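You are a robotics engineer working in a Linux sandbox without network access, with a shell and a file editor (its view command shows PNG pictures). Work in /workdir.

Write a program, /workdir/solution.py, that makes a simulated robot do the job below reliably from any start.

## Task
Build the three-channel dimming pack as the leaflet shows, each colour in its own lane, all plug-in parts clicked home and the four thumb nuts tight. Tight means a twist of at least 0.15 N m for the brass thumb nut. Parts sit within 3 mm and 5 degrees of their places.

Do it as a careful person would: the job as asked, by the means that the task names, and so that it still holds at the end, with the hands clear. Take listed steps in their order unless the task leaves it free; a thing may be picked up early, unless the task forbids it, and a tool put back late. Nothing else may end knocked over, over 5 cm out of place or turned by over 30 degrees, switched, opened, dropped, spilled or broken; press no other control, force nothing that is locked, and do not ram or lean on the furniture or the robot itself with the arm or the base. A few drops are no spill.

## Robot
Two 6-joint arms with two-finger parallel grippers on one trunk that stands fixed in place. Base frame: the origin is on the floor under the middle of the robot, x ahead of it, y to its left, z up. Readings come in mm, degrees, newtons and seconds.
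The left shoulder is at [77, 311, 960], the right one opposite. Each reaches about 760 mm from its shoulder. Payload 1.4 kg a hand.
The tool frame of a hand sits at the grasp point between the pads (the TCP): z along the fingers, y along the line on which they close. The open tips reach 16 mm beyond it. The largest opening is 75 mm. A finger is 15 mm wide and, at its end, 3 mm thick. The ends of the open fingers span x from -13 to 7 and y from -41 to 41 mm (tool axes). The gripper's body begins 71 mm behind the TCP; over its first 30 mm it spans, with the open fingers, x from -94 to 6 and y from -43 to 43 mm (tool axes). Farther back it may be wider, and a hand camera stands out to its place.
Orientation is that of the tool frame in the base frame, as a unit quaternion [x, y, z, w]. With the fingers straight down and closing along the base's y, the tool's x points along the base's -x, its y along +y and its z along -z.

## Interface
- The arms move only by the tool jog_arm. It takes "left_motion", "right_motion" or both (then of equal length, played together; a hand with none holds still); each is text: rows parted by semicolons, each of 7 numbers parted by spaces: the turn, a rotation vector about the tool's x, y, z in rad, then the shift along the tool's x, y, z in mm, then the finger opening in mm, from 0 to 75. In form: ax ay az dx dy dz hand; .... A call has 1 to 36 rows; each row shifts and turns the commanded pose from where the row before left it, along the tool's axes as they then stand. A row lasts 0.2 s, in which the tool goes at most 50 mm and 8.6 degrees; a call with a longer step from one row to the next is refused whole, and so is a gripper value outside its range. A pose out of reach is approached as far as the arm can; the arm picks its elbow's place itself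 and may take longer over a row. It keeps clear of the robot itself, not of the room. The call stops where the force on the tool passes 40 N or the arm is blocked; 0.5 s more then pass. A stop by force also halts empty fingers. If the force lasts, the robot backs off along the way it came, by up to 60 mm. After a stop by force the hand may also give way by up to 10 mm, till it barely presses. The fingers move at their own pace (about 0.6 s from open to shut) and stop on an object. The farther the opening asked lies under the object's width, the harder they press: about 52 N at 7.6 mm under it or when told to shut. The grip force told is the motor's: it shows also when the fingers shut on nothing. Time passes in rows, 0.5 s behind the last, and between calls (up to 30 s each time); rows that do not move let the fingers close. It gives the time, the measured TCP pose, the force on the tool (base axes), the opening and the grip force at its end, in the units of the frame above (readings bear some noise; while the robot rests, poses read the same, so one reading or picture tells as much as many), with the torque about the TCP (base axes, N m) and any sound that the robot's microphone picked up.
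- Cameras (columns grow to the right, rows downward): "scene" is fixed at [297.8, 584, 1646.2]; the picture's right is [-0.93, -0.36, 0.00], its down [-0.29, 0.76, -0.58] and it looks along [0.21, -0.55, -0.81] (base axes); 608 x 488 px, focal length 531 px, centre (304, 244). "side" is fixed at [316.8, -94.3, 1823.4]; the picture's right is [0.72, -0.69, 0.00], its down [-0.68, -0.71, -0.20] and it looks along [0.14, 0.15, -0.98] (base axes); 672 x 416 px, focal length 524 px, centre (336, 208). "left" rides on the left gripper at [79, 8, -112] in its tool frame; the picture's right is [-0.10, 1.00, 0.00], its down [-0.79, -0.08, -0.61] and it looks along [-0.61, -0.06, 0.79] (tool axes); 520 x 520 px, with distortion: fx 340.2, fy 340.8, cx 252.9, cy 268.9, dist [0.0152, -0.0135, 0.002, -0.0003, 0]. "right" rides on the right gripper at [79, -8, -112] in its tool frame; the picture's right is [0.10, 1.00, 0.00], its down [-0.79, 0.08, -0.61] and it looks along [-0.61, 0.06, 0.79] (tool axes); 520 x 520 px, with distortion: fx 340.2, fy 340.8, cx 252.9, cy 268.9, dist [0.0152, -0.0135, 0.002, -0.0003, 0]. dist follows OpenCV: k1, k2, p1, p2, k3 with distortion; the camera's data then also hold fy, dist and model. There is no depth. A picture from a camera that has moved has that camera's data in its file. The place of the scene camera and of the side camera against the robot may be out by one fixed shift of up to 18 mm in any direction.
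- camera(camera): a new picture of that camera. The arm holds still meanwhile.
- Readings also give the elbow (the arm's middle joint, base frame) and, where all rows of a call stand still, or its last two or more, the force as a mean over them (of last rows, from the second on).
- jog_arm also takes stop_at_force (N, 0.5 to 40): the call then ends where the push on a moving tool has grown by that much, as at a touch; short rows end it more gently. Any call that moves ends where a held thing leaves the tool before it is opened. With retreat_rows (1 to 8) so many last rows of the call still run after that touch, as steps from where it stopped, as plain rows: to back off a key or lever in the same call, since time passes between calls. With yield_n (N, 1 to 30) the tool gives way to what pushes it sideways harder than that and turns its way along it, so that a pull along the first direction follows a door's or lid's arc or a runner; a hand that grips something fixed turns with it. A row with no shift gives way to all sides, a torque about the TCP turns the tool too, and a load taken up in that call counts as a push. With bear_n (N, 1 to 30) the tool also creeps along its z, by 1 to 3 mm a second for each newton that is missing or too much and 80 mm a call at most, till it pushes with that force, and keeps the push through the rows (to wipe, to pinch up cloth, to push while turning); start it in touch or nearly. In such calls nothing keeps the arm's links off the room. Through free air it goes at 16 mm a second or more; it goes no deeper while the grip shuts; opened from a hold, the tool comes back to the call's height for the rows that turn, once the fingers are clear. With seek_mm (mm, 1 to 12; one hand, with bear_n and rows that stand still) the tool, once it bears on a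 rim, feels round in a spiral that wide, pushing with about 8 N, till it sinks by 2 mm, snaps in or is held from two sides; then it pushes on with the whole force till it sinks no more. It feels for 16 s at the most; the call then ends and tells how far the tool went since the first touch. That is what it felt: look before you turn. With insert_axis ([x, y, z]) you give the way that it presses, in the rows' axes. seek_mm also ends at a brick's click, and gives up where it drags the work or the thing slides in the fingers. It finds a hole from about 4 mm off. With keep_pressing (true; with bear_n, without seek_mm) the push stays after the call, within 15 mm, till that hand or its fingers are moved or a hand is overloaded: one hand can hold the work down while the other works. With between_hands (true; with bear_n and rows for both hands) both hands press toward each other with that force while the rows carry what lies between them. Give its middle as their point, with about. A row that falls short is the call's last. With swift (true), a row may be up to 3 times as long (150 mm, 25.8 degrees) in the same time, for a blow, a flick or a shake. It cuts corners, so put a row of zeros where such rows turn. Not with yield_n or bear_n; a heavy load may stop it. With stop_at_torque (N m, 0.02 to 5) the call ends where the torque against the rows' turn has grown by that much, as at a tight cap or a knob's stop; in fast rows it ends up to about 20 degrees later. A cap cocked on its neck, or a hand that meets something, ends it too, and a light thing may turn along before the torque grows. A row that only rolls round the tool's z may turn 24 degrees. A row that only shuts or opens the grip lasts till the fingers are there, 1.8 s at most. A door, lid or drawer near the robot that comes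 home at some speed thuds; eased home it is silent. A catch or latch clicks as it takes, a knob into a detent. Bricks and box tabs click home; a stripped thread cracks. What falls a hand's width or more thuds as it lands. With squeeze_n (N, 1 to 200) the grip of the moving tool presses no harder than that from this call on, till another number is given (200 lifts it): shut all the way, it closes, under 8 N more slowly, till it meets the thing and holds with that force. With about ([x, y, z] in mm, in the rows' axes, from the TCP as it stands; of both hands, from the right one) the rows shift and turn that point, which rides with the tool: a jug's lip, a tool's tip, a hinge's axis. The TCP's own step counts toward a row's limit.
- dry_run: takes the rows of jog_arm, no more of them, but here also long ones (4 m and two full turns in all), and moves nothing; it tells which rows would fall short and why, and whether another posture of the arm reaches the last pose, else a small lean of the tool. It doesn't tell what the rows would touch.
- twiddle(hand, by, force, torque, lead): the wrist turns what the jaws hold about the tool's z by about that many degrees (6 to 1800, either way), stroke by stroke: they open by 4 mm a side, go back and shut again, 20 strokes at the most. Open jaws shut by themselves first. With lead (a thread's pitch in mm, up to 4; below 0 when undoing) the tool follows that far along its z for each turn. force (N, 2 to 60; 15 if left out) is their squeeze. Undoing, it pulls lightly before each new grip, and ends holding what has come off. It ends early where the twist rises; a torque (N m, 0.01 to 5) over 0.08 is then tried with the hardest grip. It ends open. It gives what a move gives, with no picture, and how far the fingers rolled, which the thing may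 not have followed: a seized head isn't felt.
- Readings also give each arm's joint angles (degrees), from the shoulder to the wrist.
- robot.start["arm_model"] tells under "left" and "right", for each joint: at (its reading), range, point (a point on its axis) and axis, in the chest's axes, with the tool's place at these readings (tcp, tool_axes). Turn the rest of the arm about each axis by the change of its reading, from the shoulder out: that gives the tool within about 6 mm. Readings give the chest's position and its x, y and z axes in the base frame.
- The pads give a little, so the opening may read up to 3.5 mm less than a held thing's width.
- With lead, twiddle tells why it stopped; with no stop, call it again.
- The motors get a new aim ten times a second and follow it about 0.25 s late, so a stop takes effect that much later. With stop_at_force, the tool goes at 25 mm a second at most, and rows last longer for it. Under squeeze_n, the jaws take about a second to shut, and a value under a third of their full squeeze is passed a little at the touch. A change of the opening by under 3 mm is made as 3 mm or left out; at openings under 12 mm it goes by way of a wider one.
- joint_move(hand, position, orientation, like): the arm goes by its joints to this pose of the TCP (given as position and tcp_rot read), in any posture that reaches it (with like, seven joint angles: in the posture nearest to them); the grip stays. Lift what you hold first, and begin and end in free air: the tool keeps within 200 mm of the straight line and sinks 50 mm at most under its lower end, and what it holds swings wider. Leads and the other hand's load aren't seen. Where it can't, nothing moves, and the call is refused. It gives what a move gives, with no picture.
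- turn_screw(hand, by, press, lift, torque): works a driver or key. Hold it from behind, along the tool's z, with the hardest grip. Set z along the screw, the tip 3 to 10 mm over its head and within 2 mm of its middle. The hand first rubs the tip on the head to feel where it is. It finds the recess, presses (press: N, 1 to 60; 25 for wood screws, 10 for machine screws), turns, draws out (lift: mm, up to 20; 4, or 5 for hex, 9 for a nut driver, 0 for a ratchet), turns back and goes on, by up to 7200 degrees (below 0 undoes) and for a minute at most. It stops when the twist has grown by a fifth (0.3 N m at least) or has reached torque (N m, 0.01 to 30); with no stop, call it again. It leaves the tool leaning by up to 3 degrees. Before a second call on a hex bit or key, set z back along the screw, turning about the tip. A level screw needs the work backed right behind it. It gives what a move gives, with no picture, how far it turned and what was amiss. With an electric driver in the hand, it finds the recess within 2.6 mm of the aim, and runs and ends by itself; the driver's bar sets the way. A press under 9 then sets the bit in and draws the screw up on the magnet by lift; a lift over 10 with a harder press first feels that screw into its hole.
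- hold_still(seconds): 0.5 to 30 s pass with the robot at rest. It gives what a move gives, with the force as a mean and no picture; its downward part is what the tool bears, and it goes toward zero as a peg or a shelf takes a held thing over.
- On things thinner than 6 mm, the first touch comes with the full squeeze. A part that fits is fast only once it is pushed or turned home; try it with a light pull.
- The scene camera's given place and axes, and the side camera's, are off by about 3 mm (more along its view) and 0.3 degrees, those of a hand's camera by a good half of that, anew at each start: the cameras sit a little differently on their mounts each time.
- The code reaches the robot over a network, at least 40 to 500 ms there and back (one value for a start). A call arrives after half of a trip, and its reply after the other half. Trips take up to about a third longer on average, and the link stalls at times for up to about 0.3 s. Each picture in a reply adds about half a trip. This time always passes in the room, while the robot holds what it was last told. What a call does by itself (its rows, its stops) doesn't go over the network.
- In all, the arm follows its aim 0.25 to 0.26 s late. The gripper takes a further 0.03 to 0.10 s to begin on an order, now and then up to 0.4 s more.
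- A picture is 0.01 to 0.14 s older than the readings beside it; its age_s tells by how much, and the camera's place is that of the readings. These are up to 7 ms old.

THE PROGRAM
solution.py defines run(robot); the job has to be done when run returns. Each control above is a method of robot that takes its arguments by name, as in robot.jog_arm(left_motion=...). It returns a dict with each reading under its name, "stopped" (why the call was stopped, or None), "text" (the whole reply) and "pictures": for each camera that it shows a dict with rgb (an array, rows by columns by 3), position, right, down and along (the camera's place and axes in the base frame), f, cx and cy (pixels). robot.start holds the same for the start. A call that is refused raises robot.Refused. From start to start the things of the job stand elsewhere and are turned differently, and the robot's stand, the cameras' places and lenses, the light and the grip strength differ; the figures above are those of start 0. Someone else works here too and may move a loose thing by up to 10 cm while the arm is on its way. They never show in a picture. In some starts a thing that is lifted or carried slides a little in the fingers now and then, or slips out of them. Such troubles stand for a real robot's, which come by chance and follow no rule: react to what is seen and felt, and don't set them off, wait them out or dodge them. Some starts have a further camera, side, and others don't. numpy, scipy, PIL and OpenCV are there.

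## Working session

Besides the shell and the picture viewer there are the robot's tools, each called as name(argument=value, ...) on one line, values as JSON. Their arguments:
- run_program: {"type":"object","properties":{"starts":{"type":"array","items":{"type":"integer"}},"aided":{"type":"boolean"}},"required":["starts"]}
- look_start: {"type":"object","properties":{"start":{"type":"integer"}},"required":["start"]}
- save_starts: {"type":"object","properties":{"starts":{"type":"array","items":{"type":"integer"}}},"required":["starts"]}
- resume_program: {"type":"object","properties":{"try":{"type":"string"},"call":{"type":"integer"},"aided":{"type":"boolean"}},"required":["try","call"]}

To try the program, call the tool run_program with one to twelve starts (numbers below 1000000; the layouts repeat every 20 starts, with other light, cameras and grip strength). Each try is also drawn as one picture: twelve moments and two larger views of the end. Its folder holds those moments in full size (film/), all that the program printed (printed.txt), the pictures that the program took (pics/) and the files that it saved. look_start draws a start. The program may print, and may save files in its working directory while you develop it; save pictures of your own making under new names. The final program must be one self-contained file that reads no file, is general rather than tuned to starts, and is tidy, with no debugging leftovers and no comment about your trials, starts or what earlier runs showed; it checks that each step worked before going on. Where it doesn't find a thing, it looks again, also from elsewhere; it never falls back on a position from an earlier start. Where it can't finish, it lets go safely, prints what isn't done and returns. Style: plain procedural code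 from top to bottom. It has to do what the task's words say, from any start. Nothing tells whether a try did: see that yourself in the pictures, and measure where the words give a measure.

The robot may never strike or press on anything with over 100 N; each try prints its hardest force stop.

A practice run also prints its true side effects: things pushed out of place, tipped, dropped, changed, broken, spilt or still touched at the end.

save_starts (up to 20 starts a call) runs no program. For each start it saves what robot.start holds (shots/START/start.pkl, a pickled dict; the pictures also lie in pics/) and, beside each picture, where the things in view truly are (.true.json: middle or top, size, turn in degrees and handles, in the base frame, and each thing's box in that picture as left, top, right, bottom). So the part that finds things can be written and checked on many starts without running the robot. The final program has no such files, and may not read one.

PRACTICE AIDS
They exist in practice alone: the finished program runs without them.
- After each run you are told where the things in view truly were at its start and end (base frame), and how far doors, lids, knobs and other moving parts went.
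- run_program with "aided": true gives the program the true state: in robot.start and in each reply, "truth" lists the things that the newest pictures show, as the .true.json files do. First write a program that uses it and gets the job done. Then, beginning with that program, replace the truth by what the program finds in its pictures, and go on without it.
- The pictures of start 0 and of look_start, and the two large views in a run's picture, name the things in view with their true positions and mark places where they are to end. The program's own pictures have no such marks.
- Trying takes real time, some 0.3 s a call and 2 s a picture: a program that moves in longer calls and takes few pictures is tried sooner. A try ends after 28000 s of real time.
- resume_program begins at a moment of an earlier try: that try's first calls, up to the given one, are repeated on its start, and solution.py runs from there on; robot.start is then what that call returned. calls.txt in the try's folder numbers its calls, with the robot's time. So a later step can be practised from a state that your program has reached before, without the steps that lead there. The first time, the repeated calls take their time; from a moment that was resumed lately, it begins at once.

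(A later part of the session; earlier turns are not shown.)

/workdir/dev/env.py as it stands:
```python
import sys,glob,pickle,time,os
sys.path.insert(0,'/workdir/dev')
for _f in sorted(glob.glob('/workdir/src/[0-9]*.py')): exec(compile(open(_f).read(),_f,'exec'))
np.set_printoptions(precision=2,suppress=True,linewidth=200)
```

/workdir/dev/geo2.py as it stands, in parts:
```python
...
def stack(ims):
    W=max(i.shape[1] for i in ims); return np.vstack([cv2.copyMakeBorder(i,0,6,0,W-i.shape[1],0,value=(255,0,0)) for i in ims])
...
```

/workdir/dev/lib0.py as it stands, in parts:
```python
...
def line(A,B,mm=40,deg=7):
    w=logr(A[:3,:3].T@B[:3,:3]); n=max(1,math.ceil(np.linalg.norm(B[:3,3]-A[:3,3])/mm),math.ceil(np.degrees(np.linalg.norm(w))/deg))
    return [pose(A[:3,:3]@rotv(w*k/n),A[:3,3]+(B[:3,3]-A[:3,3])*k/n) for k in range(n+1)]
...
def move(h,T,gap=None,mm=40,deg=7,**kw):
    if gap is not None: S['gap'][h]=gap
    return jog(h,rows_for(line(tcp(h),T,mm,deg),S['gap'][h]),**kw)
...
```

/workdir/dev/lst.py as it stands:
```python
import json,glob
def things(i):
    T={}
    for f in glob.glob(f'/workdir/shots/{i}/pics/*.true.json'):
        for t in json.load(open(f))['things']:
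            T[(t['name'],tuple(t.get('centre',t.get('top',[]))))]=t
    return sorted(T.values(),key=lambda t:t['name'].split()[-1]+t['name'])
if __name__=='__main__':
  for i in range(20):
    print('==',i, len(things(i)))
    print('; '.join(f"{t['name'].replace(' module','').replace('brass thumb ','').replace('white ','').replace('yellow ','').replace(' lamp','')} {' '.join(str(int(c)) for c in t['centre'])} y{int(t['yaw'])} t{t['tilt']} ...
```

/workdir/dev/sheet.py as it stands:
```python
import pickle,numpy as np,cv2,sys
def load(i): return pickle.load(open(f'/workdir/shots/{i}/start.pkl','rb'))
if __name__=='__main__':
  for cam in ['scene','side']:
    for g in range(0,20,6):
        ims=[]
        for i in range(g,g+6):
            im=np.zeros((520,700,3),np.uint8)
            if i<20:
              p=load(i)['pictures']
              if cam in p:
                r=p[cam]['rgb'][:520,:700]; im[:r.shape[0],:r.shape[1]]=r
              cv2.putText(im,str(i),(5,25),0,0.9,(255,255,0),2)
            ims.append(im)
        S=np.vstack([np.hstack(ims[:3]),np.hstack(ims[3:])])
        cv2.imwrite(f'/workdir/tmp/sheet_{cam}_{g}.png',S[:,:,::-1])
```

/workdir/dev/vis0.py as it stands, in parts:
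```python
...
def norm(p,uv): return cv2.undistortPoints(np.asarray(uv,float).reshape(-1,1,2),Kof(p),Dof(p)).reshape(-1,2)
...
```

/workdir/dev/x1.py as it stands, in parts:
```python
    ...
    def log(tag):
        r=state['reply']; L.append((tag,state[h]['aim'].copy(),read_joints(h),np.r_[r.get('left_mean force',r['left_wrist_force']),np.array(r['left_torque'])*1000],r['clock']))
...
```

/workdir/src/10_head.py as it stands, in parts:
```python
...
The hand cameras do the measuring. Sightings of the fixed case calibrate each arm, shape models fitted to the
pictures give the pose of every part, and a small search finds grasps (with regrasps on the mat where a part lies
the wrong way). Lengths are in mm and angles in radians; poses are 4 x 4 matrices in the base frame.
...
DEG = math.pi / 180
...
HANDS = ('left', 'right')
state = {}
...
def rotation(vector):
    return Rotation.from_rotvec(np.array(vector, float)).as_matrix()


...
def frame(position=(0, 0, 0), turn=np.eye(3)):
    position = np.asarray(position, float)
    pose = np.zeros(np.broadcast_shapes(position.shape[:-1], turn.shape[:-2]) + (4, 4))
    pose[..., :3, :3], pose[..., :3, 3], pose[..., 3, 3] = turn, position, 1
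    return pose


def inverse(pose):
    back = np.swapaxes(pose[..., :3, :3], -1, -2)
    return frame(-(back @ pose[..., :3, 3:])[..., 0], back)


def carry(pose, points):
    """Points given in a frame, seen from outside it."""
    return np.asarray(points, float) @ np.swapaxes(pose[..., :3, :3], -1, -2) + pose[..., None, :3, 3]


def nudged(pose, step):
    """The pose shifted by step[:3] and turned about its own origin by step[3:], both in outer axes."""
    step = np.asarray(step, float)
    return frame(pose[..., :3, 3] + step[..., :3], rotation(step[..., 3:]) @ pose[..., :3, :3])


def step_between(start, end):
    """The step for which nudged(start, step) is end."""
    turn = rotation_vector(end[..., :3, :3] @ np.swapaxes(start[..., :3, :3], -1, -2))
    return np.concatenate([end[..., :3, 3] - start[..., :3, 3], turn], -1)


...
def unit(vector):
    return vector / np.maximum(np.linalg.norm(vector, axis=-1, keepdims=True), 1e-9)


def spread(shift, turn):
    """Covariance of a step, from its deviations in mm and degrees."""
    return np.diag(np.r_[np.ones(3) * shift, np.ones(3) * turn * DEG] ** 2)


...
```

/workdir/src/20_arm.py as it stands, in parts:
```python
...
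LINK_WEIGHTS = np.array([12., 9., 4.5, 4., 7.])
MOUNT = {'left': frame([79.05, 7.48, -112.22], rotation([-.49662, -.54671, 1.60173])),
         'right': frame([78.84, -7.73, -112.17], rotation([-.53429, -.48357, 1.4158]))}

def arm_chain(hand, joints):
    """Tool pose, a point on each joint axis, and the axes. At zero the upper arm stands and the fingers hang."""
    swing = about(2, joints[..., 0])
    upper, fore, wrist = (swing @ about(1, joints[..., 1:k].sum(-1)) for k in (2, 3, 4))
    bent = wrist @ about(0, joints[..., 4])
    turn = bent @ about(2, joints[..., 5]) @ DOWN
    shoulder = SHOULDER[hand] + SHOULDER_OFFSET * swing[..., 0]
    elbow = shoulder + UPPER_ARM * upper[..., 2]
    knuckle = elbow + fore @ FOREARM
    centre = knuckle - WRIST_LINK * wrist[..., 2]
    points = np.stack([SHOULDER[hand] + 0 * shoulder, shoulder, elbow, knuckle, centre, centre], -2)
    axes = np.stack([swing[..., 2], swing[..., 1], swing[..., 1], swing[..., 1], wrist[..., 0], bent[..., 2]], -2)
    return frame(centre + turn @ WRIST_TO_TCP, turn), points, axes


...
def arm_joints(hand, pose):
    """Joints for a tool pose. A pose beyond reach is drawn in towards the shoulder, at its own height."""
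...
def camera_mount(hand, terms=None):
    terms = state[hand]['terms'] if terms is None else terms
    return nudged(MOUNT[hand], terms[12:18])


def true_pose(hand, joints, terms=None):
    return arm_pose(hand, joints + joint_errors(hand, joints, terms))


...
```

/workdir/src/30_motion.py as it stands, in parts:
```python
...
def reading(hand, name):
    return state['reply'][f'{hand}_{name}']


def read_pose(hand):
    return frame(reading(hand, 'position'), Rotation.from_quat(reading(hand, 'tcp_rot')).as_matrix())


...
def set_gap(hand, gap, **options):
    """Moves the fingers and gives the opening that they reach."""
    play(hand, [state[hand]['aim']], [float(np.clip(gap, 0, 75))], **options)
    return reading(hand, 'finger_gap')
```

View /workdir/tmp/a.png

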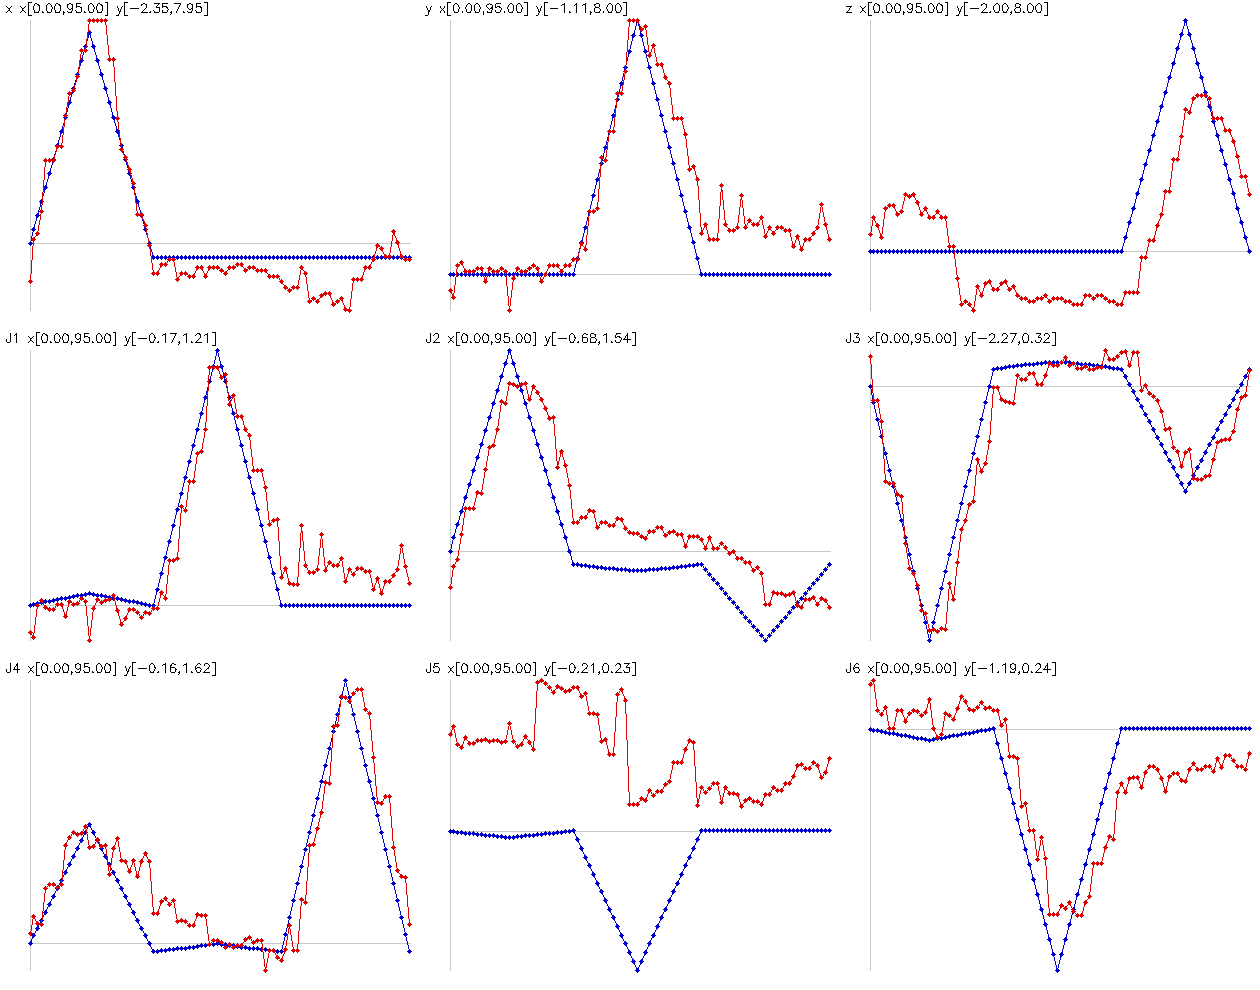

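```bash
cd /workdir/src && cat > 40_shapes.py <<'EOF'
# ---------------------------------------------------------------------------------------------------- shapes

def rectangle(length, width, z, x=0., y=0.):
    """Corners of a level rectangle that is length long in x and width wide in y."""
    return np.array([[x + i * length / 2, y + j * width / 2, z] for i, j in ((1, 1), (-1, 1), (-1, -1), (1, -1))])


def circle(radius, z, x=0., y=0., count=20):
    angles = np.arange(count) * 2 * math.pi / count
    return np.column_stack([x + radius * np.cos(angles), y + radius * np.sin(angles), np.full(count, float(z))])


def block(length, width, bottom, top, x=0., y=0.):
    return np.vstack([rectangle(length, width, bottom, x, y), rectangle(length, width, top, x, y)])


def drum(radius, bottom, top, x=0., y=0., count=20):
    return np.vstack([circle(radius, bottom, x, y, count), circle(radius, top, x, y, count)])


def loop(points):
    return np.vstack([points, points[:1]])


def make_shape(solids, lines=(), screens=(), spacing=3.):
    """A model from convex solids (whose edges show), drawn lines, and convex screens (which only hide things)."""
    planes, first, edges = [], [], []
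    for index, points in enumerate([*solids, *screens]):
        hull = ConvexHull(points)
        first.append(len(planes))
        planes.extend(np.unique(hull.equations.round(4), axis=0))
        for face, others in enumerate(hull.neighbors if index < len(solids) else []):
            for other in others[others > face]:
                normals = hull.equations[[face, other], :3]
                ends = points[np.intersect1d(hull.simplices[face], hull.simplices[other])]
                if normals[0] @ normals[1] < .9995:
                    edges.append((*ends, normals if normals[0] @ normals[1] > .75 else np.zeros((2, 3))))
    edges += [(a, b, np.zeros((2, 3))) for line in lines for a, b in zip(line, line[1:])]
    samples = []
    for a, b, normals in edges:
        count = max(1, round(np.linalg.norm(b - a) / spacing))
        samples += [(a + (b - a) * (k + .5) / count, unit(b - a), normals) for k in range(count)]
    at, along, sides = (np.array(column) for column in zip(*samples))
    return dict(solids=[*solids, *screens], corners=np.vstack([*solids, *screens]), planes=np.array(planes),
                first=first, at=at, along=along, sides=sides)


def blocks_sight(shape, pose, eye, points, swell):
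    """Which of the points the shape, swollen by so many mm, hides from the eye."""
    eye, points = (eye - pose[:3, 3]) @ pose[:3, :3], (points - pose[:3, 3]) @ pose[:3, :3]
    normals = shape['planes'][:, :3]
    rates = (points - eye) @ normals.T + 1e-9
    shares = (swell - shape['planes'][:, 3] - normals @ eye) / rates
    enter = np.maximum.reduceat(np.where(rates < 0, shares, 0), shape['first'], 1)
    leave = np.minimum.reduceat(np.where(rates > 0, shares, 1), shape['first'], 1)
    return (np.maximum(enter, 0) < np.minimum(leave, 1)).any(1)


EOF
cat > 50_vision.py <<'EOF'
# ---------------------------------------------------------------------------------------------------- pictures

def picture_pose(picture):
    turn = Rotation.from_matrix(np.column_stack([picture['right'], picture['down'], picture['along']])).as_matrix()
    return frame(picture['position'], turn)


def make_view(picture, hand=None):
    smooth = cv2.GaussianBlur(picture['rgb'].astype(np.float32), (0, 0), .7)
    view = dict(image=smooth, slopes=[cv2.Scharr(smooth, -1, *way, scale=1 / 32) for way in ((1, 0), (0, 1))],
                focal=np.array([picture['f'], picture.get('fy', picture['f'])]), hand=hand, camera=picture_pose(picture),
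                centre=np.array([picture['cx'], picture['cy']]), lens=np.array(picture.get('dist', [0.] * 5), float))
    if hand:
        view.update(joints=arm_joints(hand, view['camera'] @ inverse(state[hand]['mount'])),
                    gap=reading(hand, 'finger_gap'))
        place_view(view)
    return view


def place_view(view):
    """Sets a hand camera's view where the present calibration puts it."""
    view['tool'] = true_pose(view['hand'], view['joints'])
    view['camera'] = view['tool'] @ camera_mount(view['hand'])


def look(camera):
    return make_view(state['robot'].camera(camera=camera)['pictures'][camera], camera if camera in HANDS else None)


def project(view, points):
    local = (points - view['camera'][:3, 3]) @ view['camera'][:3, :3]
    flat = local[..., :2] / np.maximum(local[..., 2:], 1)
    k1, k2, p1, p2, _ = view['lens']
    square = np.minimum((flat ** 2).sum(-1, keepdims=True), 2)
    bent = flat * (1 + k1 * square + k2 * square ** 2 + 2 * flat @ [[p2], [p1]]) + square * [p2, p1]
    return bent * view['focal'] + view['centre']


def rays(view, pixels):
    lens = np.array([[view['focal'][0], 0, view['centre'][0]], [0, view['focal'][1], view['centre'][1]], [0, 0, 1]])
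    flat = cv2.undistortPoints(np.array(pixels, float).reshape(-1, 1, 2), lens, view['lens']).reshape(-1, 2)
    return unit(np.column_stack([flat, np.ones(len(flat))]) @ view['camera'][:3, :3].T)


def on_level(view, pixels, z):
    ways = rays(view, pixels)
    return view['camera'][:3, 3] + ways * (z - view['camera'][2, 3]) / np.minimum(ways[:, 2:], -.02)


def sample(image, pixels):
    """Picture values at an array of pixel positions."""
    flat = np.asarray(pixels, np.float32).reshape(-1, pixels.shape[-2], 2)
    values = cv2.remap(image, flat, None, cv2.INTER_CUBIC, borderMode=cv2.BORDER_REPLICATE)
    return values.reshape(pixels.shape[:-1] + image.shape[2:])


def in_sight(view, points, blockers=(), swell=1.):
    """Which points lie in the picture, behind neither the hand nor one of the (shape, pose) blockers."""
    pixels = project(view, points)
    seen = ((pixels > 3) & (pixels < np.array(view['image'].shape[1::-1]) - 4)).all(-1)
    if view['hand']:
        blockers = [*blockers, (gripper_shape(round(view['gap'])), view['tool'])]
    for shape, pose in blockers:
        seen[seen] = ~blocks_sight(shape, pose, view['camera'][:3, 3], points[seen], swell)
    return seen


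def edge_evidence(view, shape, pose, blockers, reach):
    """For each visible edge sample: how a step of the pose moves it, and the picture's edges near it."""
    eye, axes = view['camera'][:3, 3], view['camera'][:3, :3]
    facing = (shape['sides'] * (carry(inverse(pose), [eye]) - shape['at'])[:, None]).sum(-1)
    index = np.flatnonzero(facing[:, 0] * facing[:, 1] <= 0)
    at, along = carry(pose, shape['at'][index]), shape['along'][index] @ pose[:3, :3].T
    seen = (np.abs((unit(at - eye) * along).sum(1)) < .96) & in_sight(view, at, blockers)
    seen[seen] = ~blocks_sight(shape, pose, eye, at[seen], -.12)
    if seen.sum() < 6:
        return None
    at, along, index = at[seen], along[seen], index[seen]
    pixels = project(view, at)
    tangent = unit(project(view, at + along) - pixels)
    normal = tangent[:, ::-1] * [1, -1]
    offsets = np.arange(-reach - .5, reach + .6, .5)
    probes = pixels[:, None] + normal[:, None] * offsets[:, None]
    slopes = np.stack([sample(slope, probes) for slope in view['slopes']], -1)
    across, lengthwise = (np.linalg.norm((slopes * way[:, None, None]).sum(-1), axis=-1) for way in (normal, tangent))
    left, middle, right = across[:, :-2], across[:, 1:-1], across[:, 2:]
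    strength = np.where((middle > left) & (middle >= right), np.maximum(middle - 1.5 * lengthwise[:, 1:-1], 0), 0)
    peaks = offsets[1:-1] + .25 * (left - right) / np.minimum(left - 2 * middle + right, -1e-6)
    best = np.argsort(-strength, 1)[:, :2 + int(reach / 3)]
    strength, peaks = np.take_along_axis(strength, best, 1), np.take_along_axis(np.clip(peaks, -99, 99), best, 1)
    local = (at - eye) @ axes
    pull = np.column_stack([normal, -(normal * local[:, :2]).sum(1) / local[:, 2]]) / local[:, 2:] @ axes.T
    pull *= view['focal'][0]
    return np.hstack([pull, np.cross(at - pose[:3, 3], pull)]), peaks, strength ** 2 / (strength ** 2 + 25), index


def fit_edges(views, shape, pose, prior, blockers=(), reaches=(8, 3), tries=1):
    """The pose, near the given one, at which the shape's edges fall on the pictures' edges.

    Gives a dict with the pose, the information that the pictures hold on it, the number of samples in sight and the
    share of them that match. Of several views each may be a little shifted.
    """
    start, extra = pose, 3 * len(views) * (len(views) > 1)
    firmness = np.diag(np.r_[np.zeros(6), np.full(extra, 1.)])
    firmness[:6, :6] = np.linalg.inv(prior)
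    for stage, reach in enumerate(reaches):
        found = [(k, edge_evidence(view, shape, pose, blockers, reach)) for k, view in enumerate(views)]
        found = [(k, *evidence) for k, evidence in found if evidence]
        if not found:
            return dict(pose=start, information=np.zeros((6, 6)), count=0, match=0.)
        moves = np.vstack([np.hstack([move, np.kron(np.arange(extra // 3) == k, move[:, :3])]) for k, move, *_ in found])
        peaks, weights = (np.vstack([entry[column] for entry in found]) for column in (2, 3))
        home = np.r_[step_between(pose, start), np.zeros(extra)]
        steps = np.zeros((tries if stage == 0 else 1, 6 + extra))
        steps[1:, :6] = np.random.default_rng(0).multivariate_normal(np.zeros(6), prior, len(steps) - 1)
        worth = min(1, 60 * len(found) / len(moves))
        for blur in np.geomspace(reach / (3 if len(steps) > 1 else 2), .6, 9):
            belief = weights * np.exp(-.5 * ((peaks - (steps @ moves.T)[..., None]) / blur) ** 2)
            total = belief.sum(-1) + 1e-9
            trust = total / (total + .15) * worth / max(blur / 2, .4) ** 2
            information = moves.T @ (trust[..., None] * moves)
            wanted = (trust * (belief * peaks).sum(-1) / total) @ moves + firmness @ home
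            steps = np.linalg.solve(information + firmness, wanted[..., None])[..., 0]
        best = np.argmax(worth * np.log(total + .15).sum(1) - .5 * ((steps - home) @ firmness * (steps - home)).sum(1))
        pose = nudged(pose, steps[best, :6])
    return dict(pose=pose, information=information[best, :6, :6], count=len(moves),
                match=float(np.minimum(total[best] / .6, 1).mean()))


EOF
cat > 45_models.py <<'EOF'
# ---------------------------------------------------------------------------------------------------- the kit

LANES = (62., 0., -62.)
STUDS = [(x, y) for x in (54., -54.) for y in (104., -104.)]
SOCKETS = {'outlet': (37., 28., 34.), 'fuse': (1., 12., 24.), 'dimmer': (-35., 30., 36.)}
BOARD_Z, RIM, MAT_DROP, TABLE_DROP = 756., 27., 5., 16.


def case_shape():
    """The open case. Its origin is the middle of the board; x points away from the dimmers' side."""
    lines, screens = [], []
    for side in (-1, 1):
        screens += [block(2.7, 232, -MAT_DROP, RIM, x=side * 64.65), block(132, 2.7, -MAT_DROP, RIM, y=side * 114.65)]
        for inset, z in ((0, RIM), (2.7, RIM), (2.7, 0), (0, -MAT_DROP)):
            lines += [np.array([[side * (66 - inset), y, z] for y in (-108, 108)]),
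                      np.array([[x, side * (116 - inset), z] for x in (-58, 58)])]
    for (x, length, width), y in itertools.product(SOCKETS.values(), LANES):
        lines += [loop(rectangle(length + 2 * out, width + 2 * out, z, x, y))
                  for out, z in ((.4, 0), (.4, 5), (2.1, 7), (3.4, 7), (3.4, 0))]
        for side in (-1, 1):
            screens += [np.vstack([block(3, width + 6.8, 0, 5, x + side * (length / 2 + 1.9), y),
                                   rectangle(1.3, width + 6.8, 7, x + side * (length / 2 + 2.75), y)]),
                        np.vstack([block(length + 6.8, 3, 0, 5, x, y + side * (width / 2 + 1.9)),
                                   rectangle(length + 6.8, 1.3, 7, x, y + side * (width / 2 + 2.75))])]
    screens += [drum(5, 0, RIM + 10, x, y, 6) for x, y in STUDS]
    return make_shape([], lines, screens, 5.)


FINGER = np.array([[14.5, -5, 2.6], [12, -8, 2.8], [4, -15, 3.7], [-3, -23, 4.9], [-10, -32, 6.2], [-18, -43, 9],
                   [-29, -62, 13.6], [-38, -96, 17.3], [-71, -96, 25]])
FINGER_EDGE = 6.5


def finger_slices(gap):
    """Both fingers as convex slices; FINGER holds a height, how far the blade reaches back there, and its thickness."""
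    return [np.array([[x, side * (gap / 2 + y), z] for z, back, thick in pair for x in (FINGER_EDGE, back)
                      for y in (0, thick)]) for side in (-1, 1) for pair in zip(FINGER, FINGER[1:])]


def gripper_shape(gap):
    if ('gripper', gap) not in state:
        state['gripper', gap] = make_shape([block(104, 104, -130, -69, x=-44)], screens=finger_slices(gap), spacing=99)
    return state['gripper', gap]


CASE = case_shape()


EOF
python3 - <<'EOF'
import re
s=open('/workdir/src/20_arm.py').read()
s=s[:s.index("MOUNT = {")]+s[s.index("\n\ndef arm_chain"):]
s=s.replace("nudged(MOUNT[hand], terms[12:18])","nudged(state[hand]['mount'], terms[12:18])")
open('/workdir/src/20_arm.py','w').write(s)
EOF
cat >> /workdir/dev/env.py <<'EOF'
MOUNT = {'left': frame([79.05, 7.48, -112.22], rotation([-.49662, -.54671, 1.60173])),
         'right': frame([78.84, -7.73, -112.17], rotation([-.53429, -.48357, 1.4158]))}
def fresh():
    for h in HANDS: state[h]=dict(terms=np.zeros(18),droop=np.zeros(6),gap=75.,mount=MOUNT[h])
fresh()
def old_view(f):
    p,r=pickle.load(open(f,'rb')); state['reply']=r; h=os.path.basename(f).split('_')[1]
    return make_view(p,h if h in HANDS else None)
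exec(open('/workdir/dev/draw.py').read())
EOF
cat > /workdir/dev/draw.py <<'EOF'
def overlay(view,items,scale=3,box=None,blockers=(),gain=1.,text=''):
    H,W=view['image'].shape[:2]
    if isinstance(box,(int,float)):
        c=project(view,items[0][1][:3,3]); box=(int(c[0]-box),int(c[1]-box),int(c[0]+box),int(c[1]+box))
    x0,y0,x1,y1=box or (0,0,W,min(H,330) if view['hand'] else H)
    src=np.clip(view.get('rgb',view['image'])*gain,0,255).astype(np.uint8)[:,:,::-1]
    M=np.array([[scale,0,-x0*scale],[0,scale,-y0*scale]],float)
    im=cv2.warpAffine(src,M,(int((x1-x0)*scale),int((y1-y0)*scale)),flags=cv2.INTER_CUBIC)
    for k,(shape,pose) in enumerate(items):
        e=edge_evidence(view,shape,pose,blockers,2)
        if e is None: continue
        for u in (project(view,carry(pose,shape['at'][e[3]]))-[x0,y0])*scale:
            if abs(u).max()<1e4: cv2.circle(im,(int(u[0]*16),int(u[1]*16)),14,[(255,0,255),(255,255,0),(0,255,255)][k%3],-1,cv2.LINE_AA,4)
    if text: cv2.putText(im,text,(3,13),0,.45,(0,255,255),1)
    return im
def grid(ims,cols,out='/workdir/tmp/a.png'):
    H=max(i.shape[0] for i in ims);W=max(i.shape[1] for i in ims)
    ims=[cv2.copyMakeBorder(i,0,H-i.shape[0],0,W-i.shape[1],0) for i in ims]
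    while len(ims)%cols: ims.append(np.zeros_like(ims[0]))
    cv2.imwrite(out,np.vstack([np.hstack(ims[i:i+cols]) for i in range(0,len(ims),cols)]))
EOF
cd /workdir/dev; cat > t5.py <<'EOF'
from env import *
F,CS,M=pickle.load(open('/workdir/tmp/sfm.pkl','rb'))
V=[old_view(f) for f in F]
T0=frame([400,-150,756]); ims=[]
print(M.mean(0),M.min(0),M.max(0))
for v,C in zip(V,CS): v['tool']=C@inverse(MOUNT[v['hand']]); v['camera']=C
T0=frame([*(M.min(0)+M.max(0))/2,756])
t=time.time(); r=fit_edges(V[8:9],CASE,T0,spread(6,3),reaches=(25,8,3),tries=60); print(time.time()-t,r['match'],r['count'],step_between(T0,r['pose'])); T0=r['pose']
for k,v in enumerate(V):
    t=time.time(); r=fit_edges([v],CASE,T0,spread(3,1),reaches=(6,3),tries=12); print(k,round(time.time()-t,2),round(r['match'],2),r['count'],step_between(T0,r['pose'])/[1,1,1,DEG,DEG,DEG],np.sqrt(np.diag(np.linalg.inv(r['information'])))/[1,1,1,DEG,DEG,DEG])
    if k in(8,19): ims.append(overlay(v,[(CASE,r['pose'])],3,(0,0,520,260),gain=1.5))
grid(ims,1)
EOF
python3 t5.py
```

```text
[ 395.95 -134.12] [ 342.89 -241.05] [455.47 -36.01]
0.15967321395874023 0.6791026264646028 1270 [-3.59  1.71  1.6   0.    0.   -0.04]
0 0.04 0.69 1204 [ 1.93 -1.07  0.67 -0.17 -0.01 -0.05] [0.11 0.12 0.31 0.18 0.25 0.07]
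1 0.03 0.72 956 [ 1.8  -0.94  0.03 -0.2  -0.23 -0.11] [0.08 0.12 0.21 0.11 0.16 0.07]
2 0.03 0.67 1141 [ 1.43 -1.3  -0.06 -0.17 -0.02 -0.1 ] [0.07 0.16 0.21 0.11 0.2  0.06]
3 0.04 0.66 1145 [ 0.9  -1.13 -0.02 -0.17  0.4   0.01] [0.06 0.14 0.21 0.12 0.22 0.06]
4 0.04 0.66 1167 [ 0.02 -0.98  0.32 -0.18  0.31 -0.06] [0.16 0.15 0.32 0.16 0.19 0.08]
5 0.03 0.63 1083 [ 0.1  -0.53  0.82 -0.27  0.31 -0.12] [0.14 0.1  0.37 0.21 0.26 0.09]
6 0.04 0.68 1217 [ 0.25 -0.67 -0.08 -0.11  0.12 -0.06] [0.11 0.1  0.24 0.15 0.16 0.06]
7 0.04 0.7 1121 [-0.34 -0.02 -0.28 -0.1  -0.12 -0.05] [0.21 0.09 0.21 0.14 0.11 0.12]
8 0.04 0.68 1270 [-0.01  0.    0.01 -0.01  0.   -0.01] [0.14 0.09 0.22 0.18 0.14 0.09]
9 0.04 0.67 1235 [ 0.09 -0.44 -0.08 -0.07  0.09 -0.03] [0.13 0.09 0.22 0.14 0.13 0.07]
10 0.04 0.63 1241 [0.12 0.82 0.63 0.06 0.02 0.01] [0.1  0.09 0.25 0.18 0.19 0.07]
11 0.04 0.67 1254 [-0.06  0.43  0.08 -0.07  0.09 -0.01] [0.13 0.08 0.2  0.16 0.13 0.08]
12 0.04 0.66 1236 [ 0.11  0.31  0.3  -0.03  0.14 -0.05] [0.12 0.09 0.24 0.19 0.17 0.08]
13 0.03 0.67 1058 [ 0.12  1.02  0.12 -0.05  0.27 -0.08] [0.11 0.09 0.2  0.12 0.14 0.08]
14 0.03 0.67 1128 [ 0.87  0.93  0.34 -0.13  0.8  -0.1 ] [0.05 0.07 0.18 0.15 0.25 0.05]
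15 0.03 0.71 1209 [ 0.46  1.53  0.3  -0.13  0.43 -0.13] [0.07 0.12 0.21 0.12 0.17 0.06]
16 0.03 0.71 1121 [ 1.34  1.27 -0.06 -0.1   0.05 -0.11] [0.06 0.11 0.16 0.1  0.18 0.06]
17 0.03 0.73 1152 [ 0.79  1.6  -0.49 -0.2   0.02 -0.08] [0.06 0.19 0.16 0.08 0.14 0.06]
18 0.04 0.74 1142 [ 0.3   1.7  -0.15 -0.2   0.27 -0.15] [0.1  0.17 0.18 0.09 0.12 0.06]
19 0.04 0.74 1164 [ 0.64  1.6   0.32 -0.08  0.39 -0.1 ] [0.07 0.13 0.21 0.11 0.19 0.06]
20 0.04 0.76 1186 [ 0.22  1.46 -0.16 -0.1   0.07 -0.03] [0.11 0.11 0.16 0.1  0.11 0.06]
21 0.04 0.76 1205 [ 0.06  1.12  0.2  -0.02  0.22 -0.02] [0.13 0.1  0.23 0.14 0.14 0.08]
22 0.04 0.77 1115 [-0.2   0.83 -0.31 -0.12 -0.07 -0.04] [0.17 0.08 0.17 0.11 0.09 0.09]
23 0.04 0.74 1210 [-0.05  0.11 -0.07 -0.2   0.09 -0.09] [0.14 0.08 0.18 0.15 0.11 0.09]
```

View /workdir/tmp/a.png

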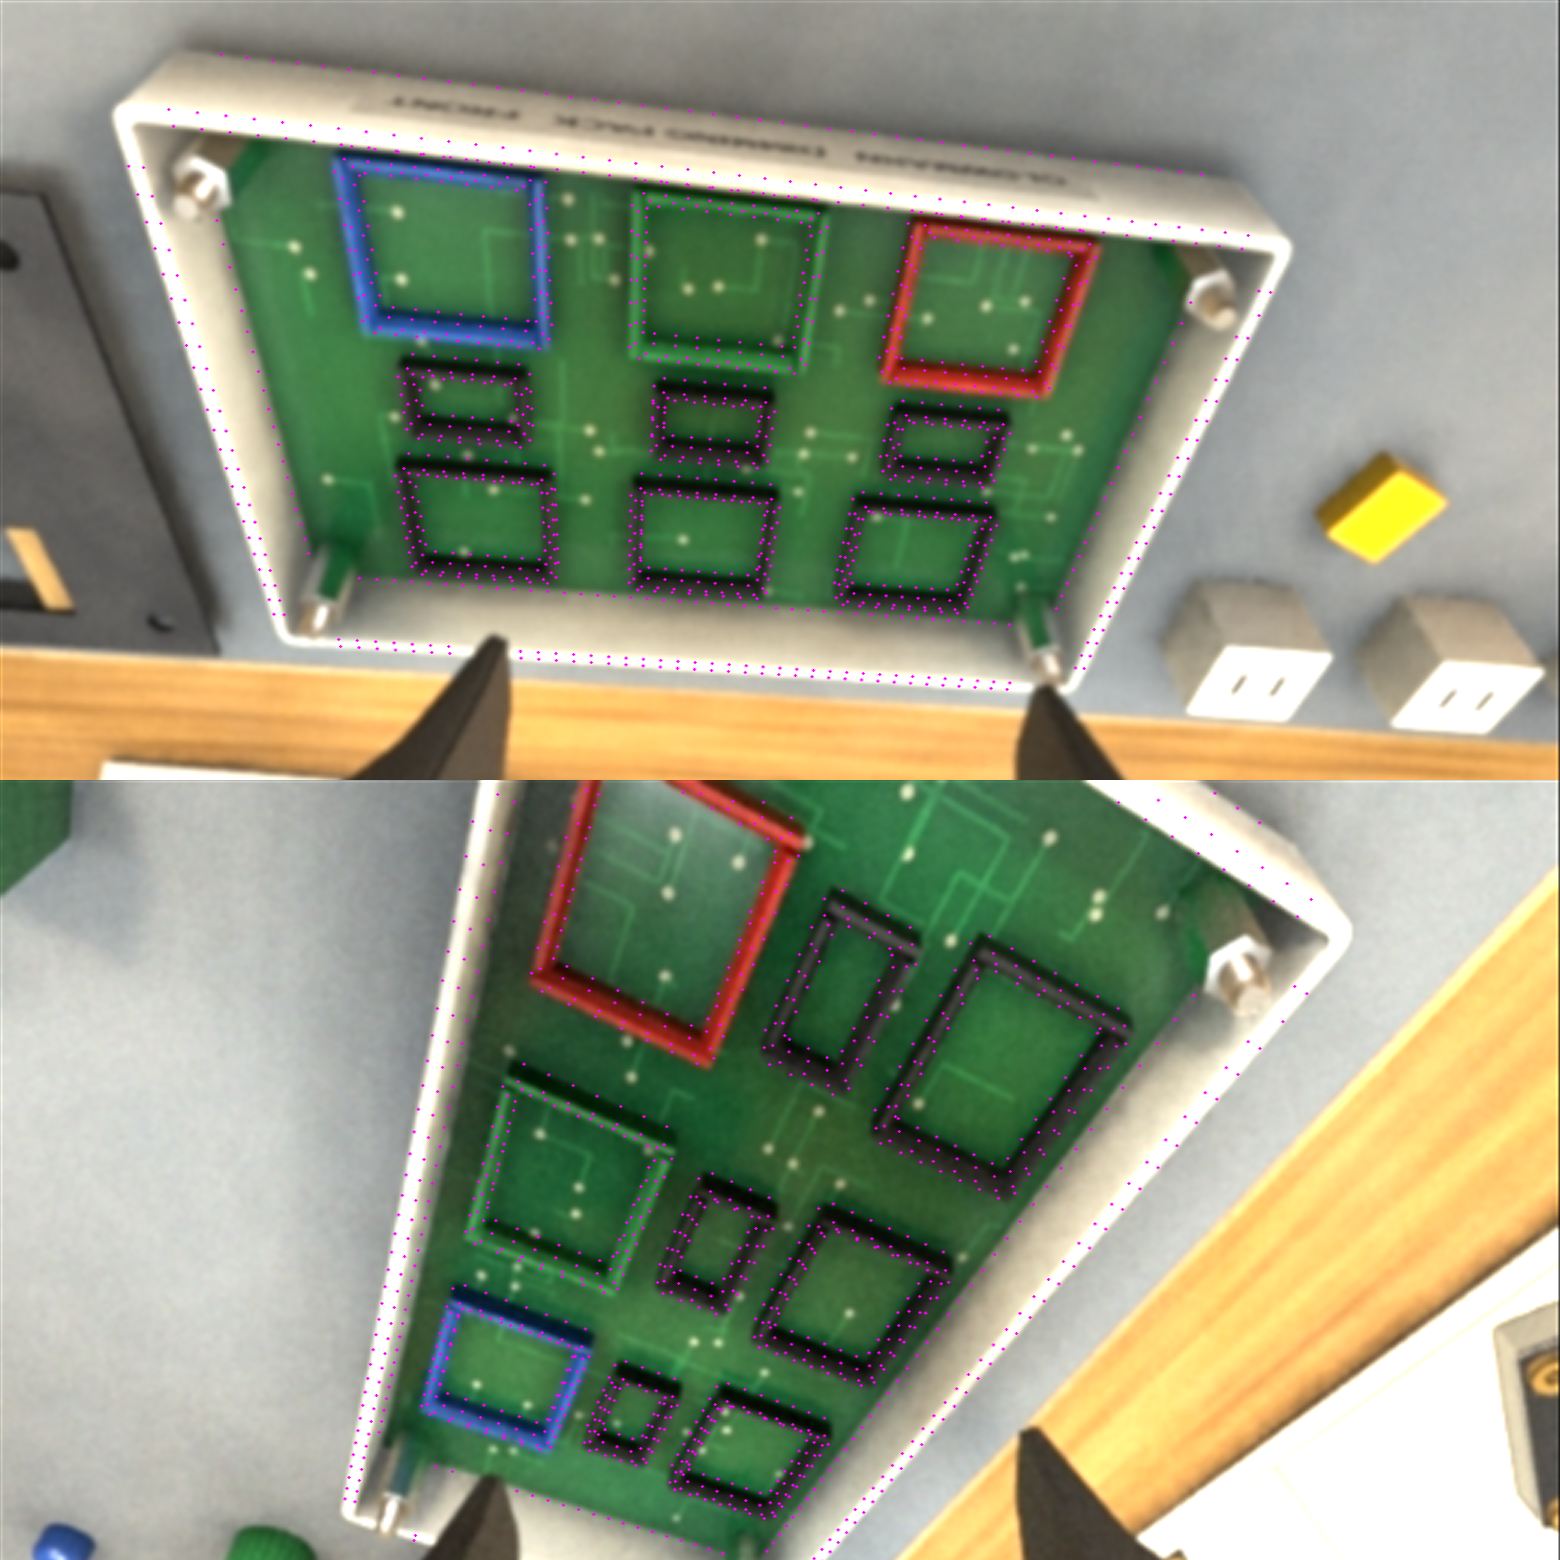

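```bash
cd /workdir/dev; cat > t6.py <<'EOF'
from env import *
from sheet import load
from lst import things
ims=[]
for i in (0,2,5,7,9,11,13,16,18,19):
    s=load(i); v=make_view(s['pictures']['scene']); c=np.array([t for t in things(i) if 'plate' in t['name']][0]['centre'])-[26,-253,0]
    X,Y=np.meshgrid(np.arange(450,-350,-2.),np.arange(800,-800,-2.),indexing='ij')
    im=sample(v['image'],project(v,np.stack([X+c[0],Y+c[1],0*X+745],-1)))
    u=project(v,np.stack([X+c[0],Y+c[1],0*X+745],-1)); im[((u<0)|(u>v['image'].shape[1::-1])).any(-1)]=0
    im=np.clip(im,0,255).astype(np.uint8)[:,:,::-1].copy()
    for k in range(0,800,50): im[::6,k]=(0,255,255)
    for k in range(25,400,50): im[k,::6]=(0,255,255)
    cv2.putText(im,f'{i} {c[:2]}',(3,15),0,.5,(255,255,255)); ims.append(im)
grid(ims,2)
EOF
python3 t6.py
```

```text
(no output)
```

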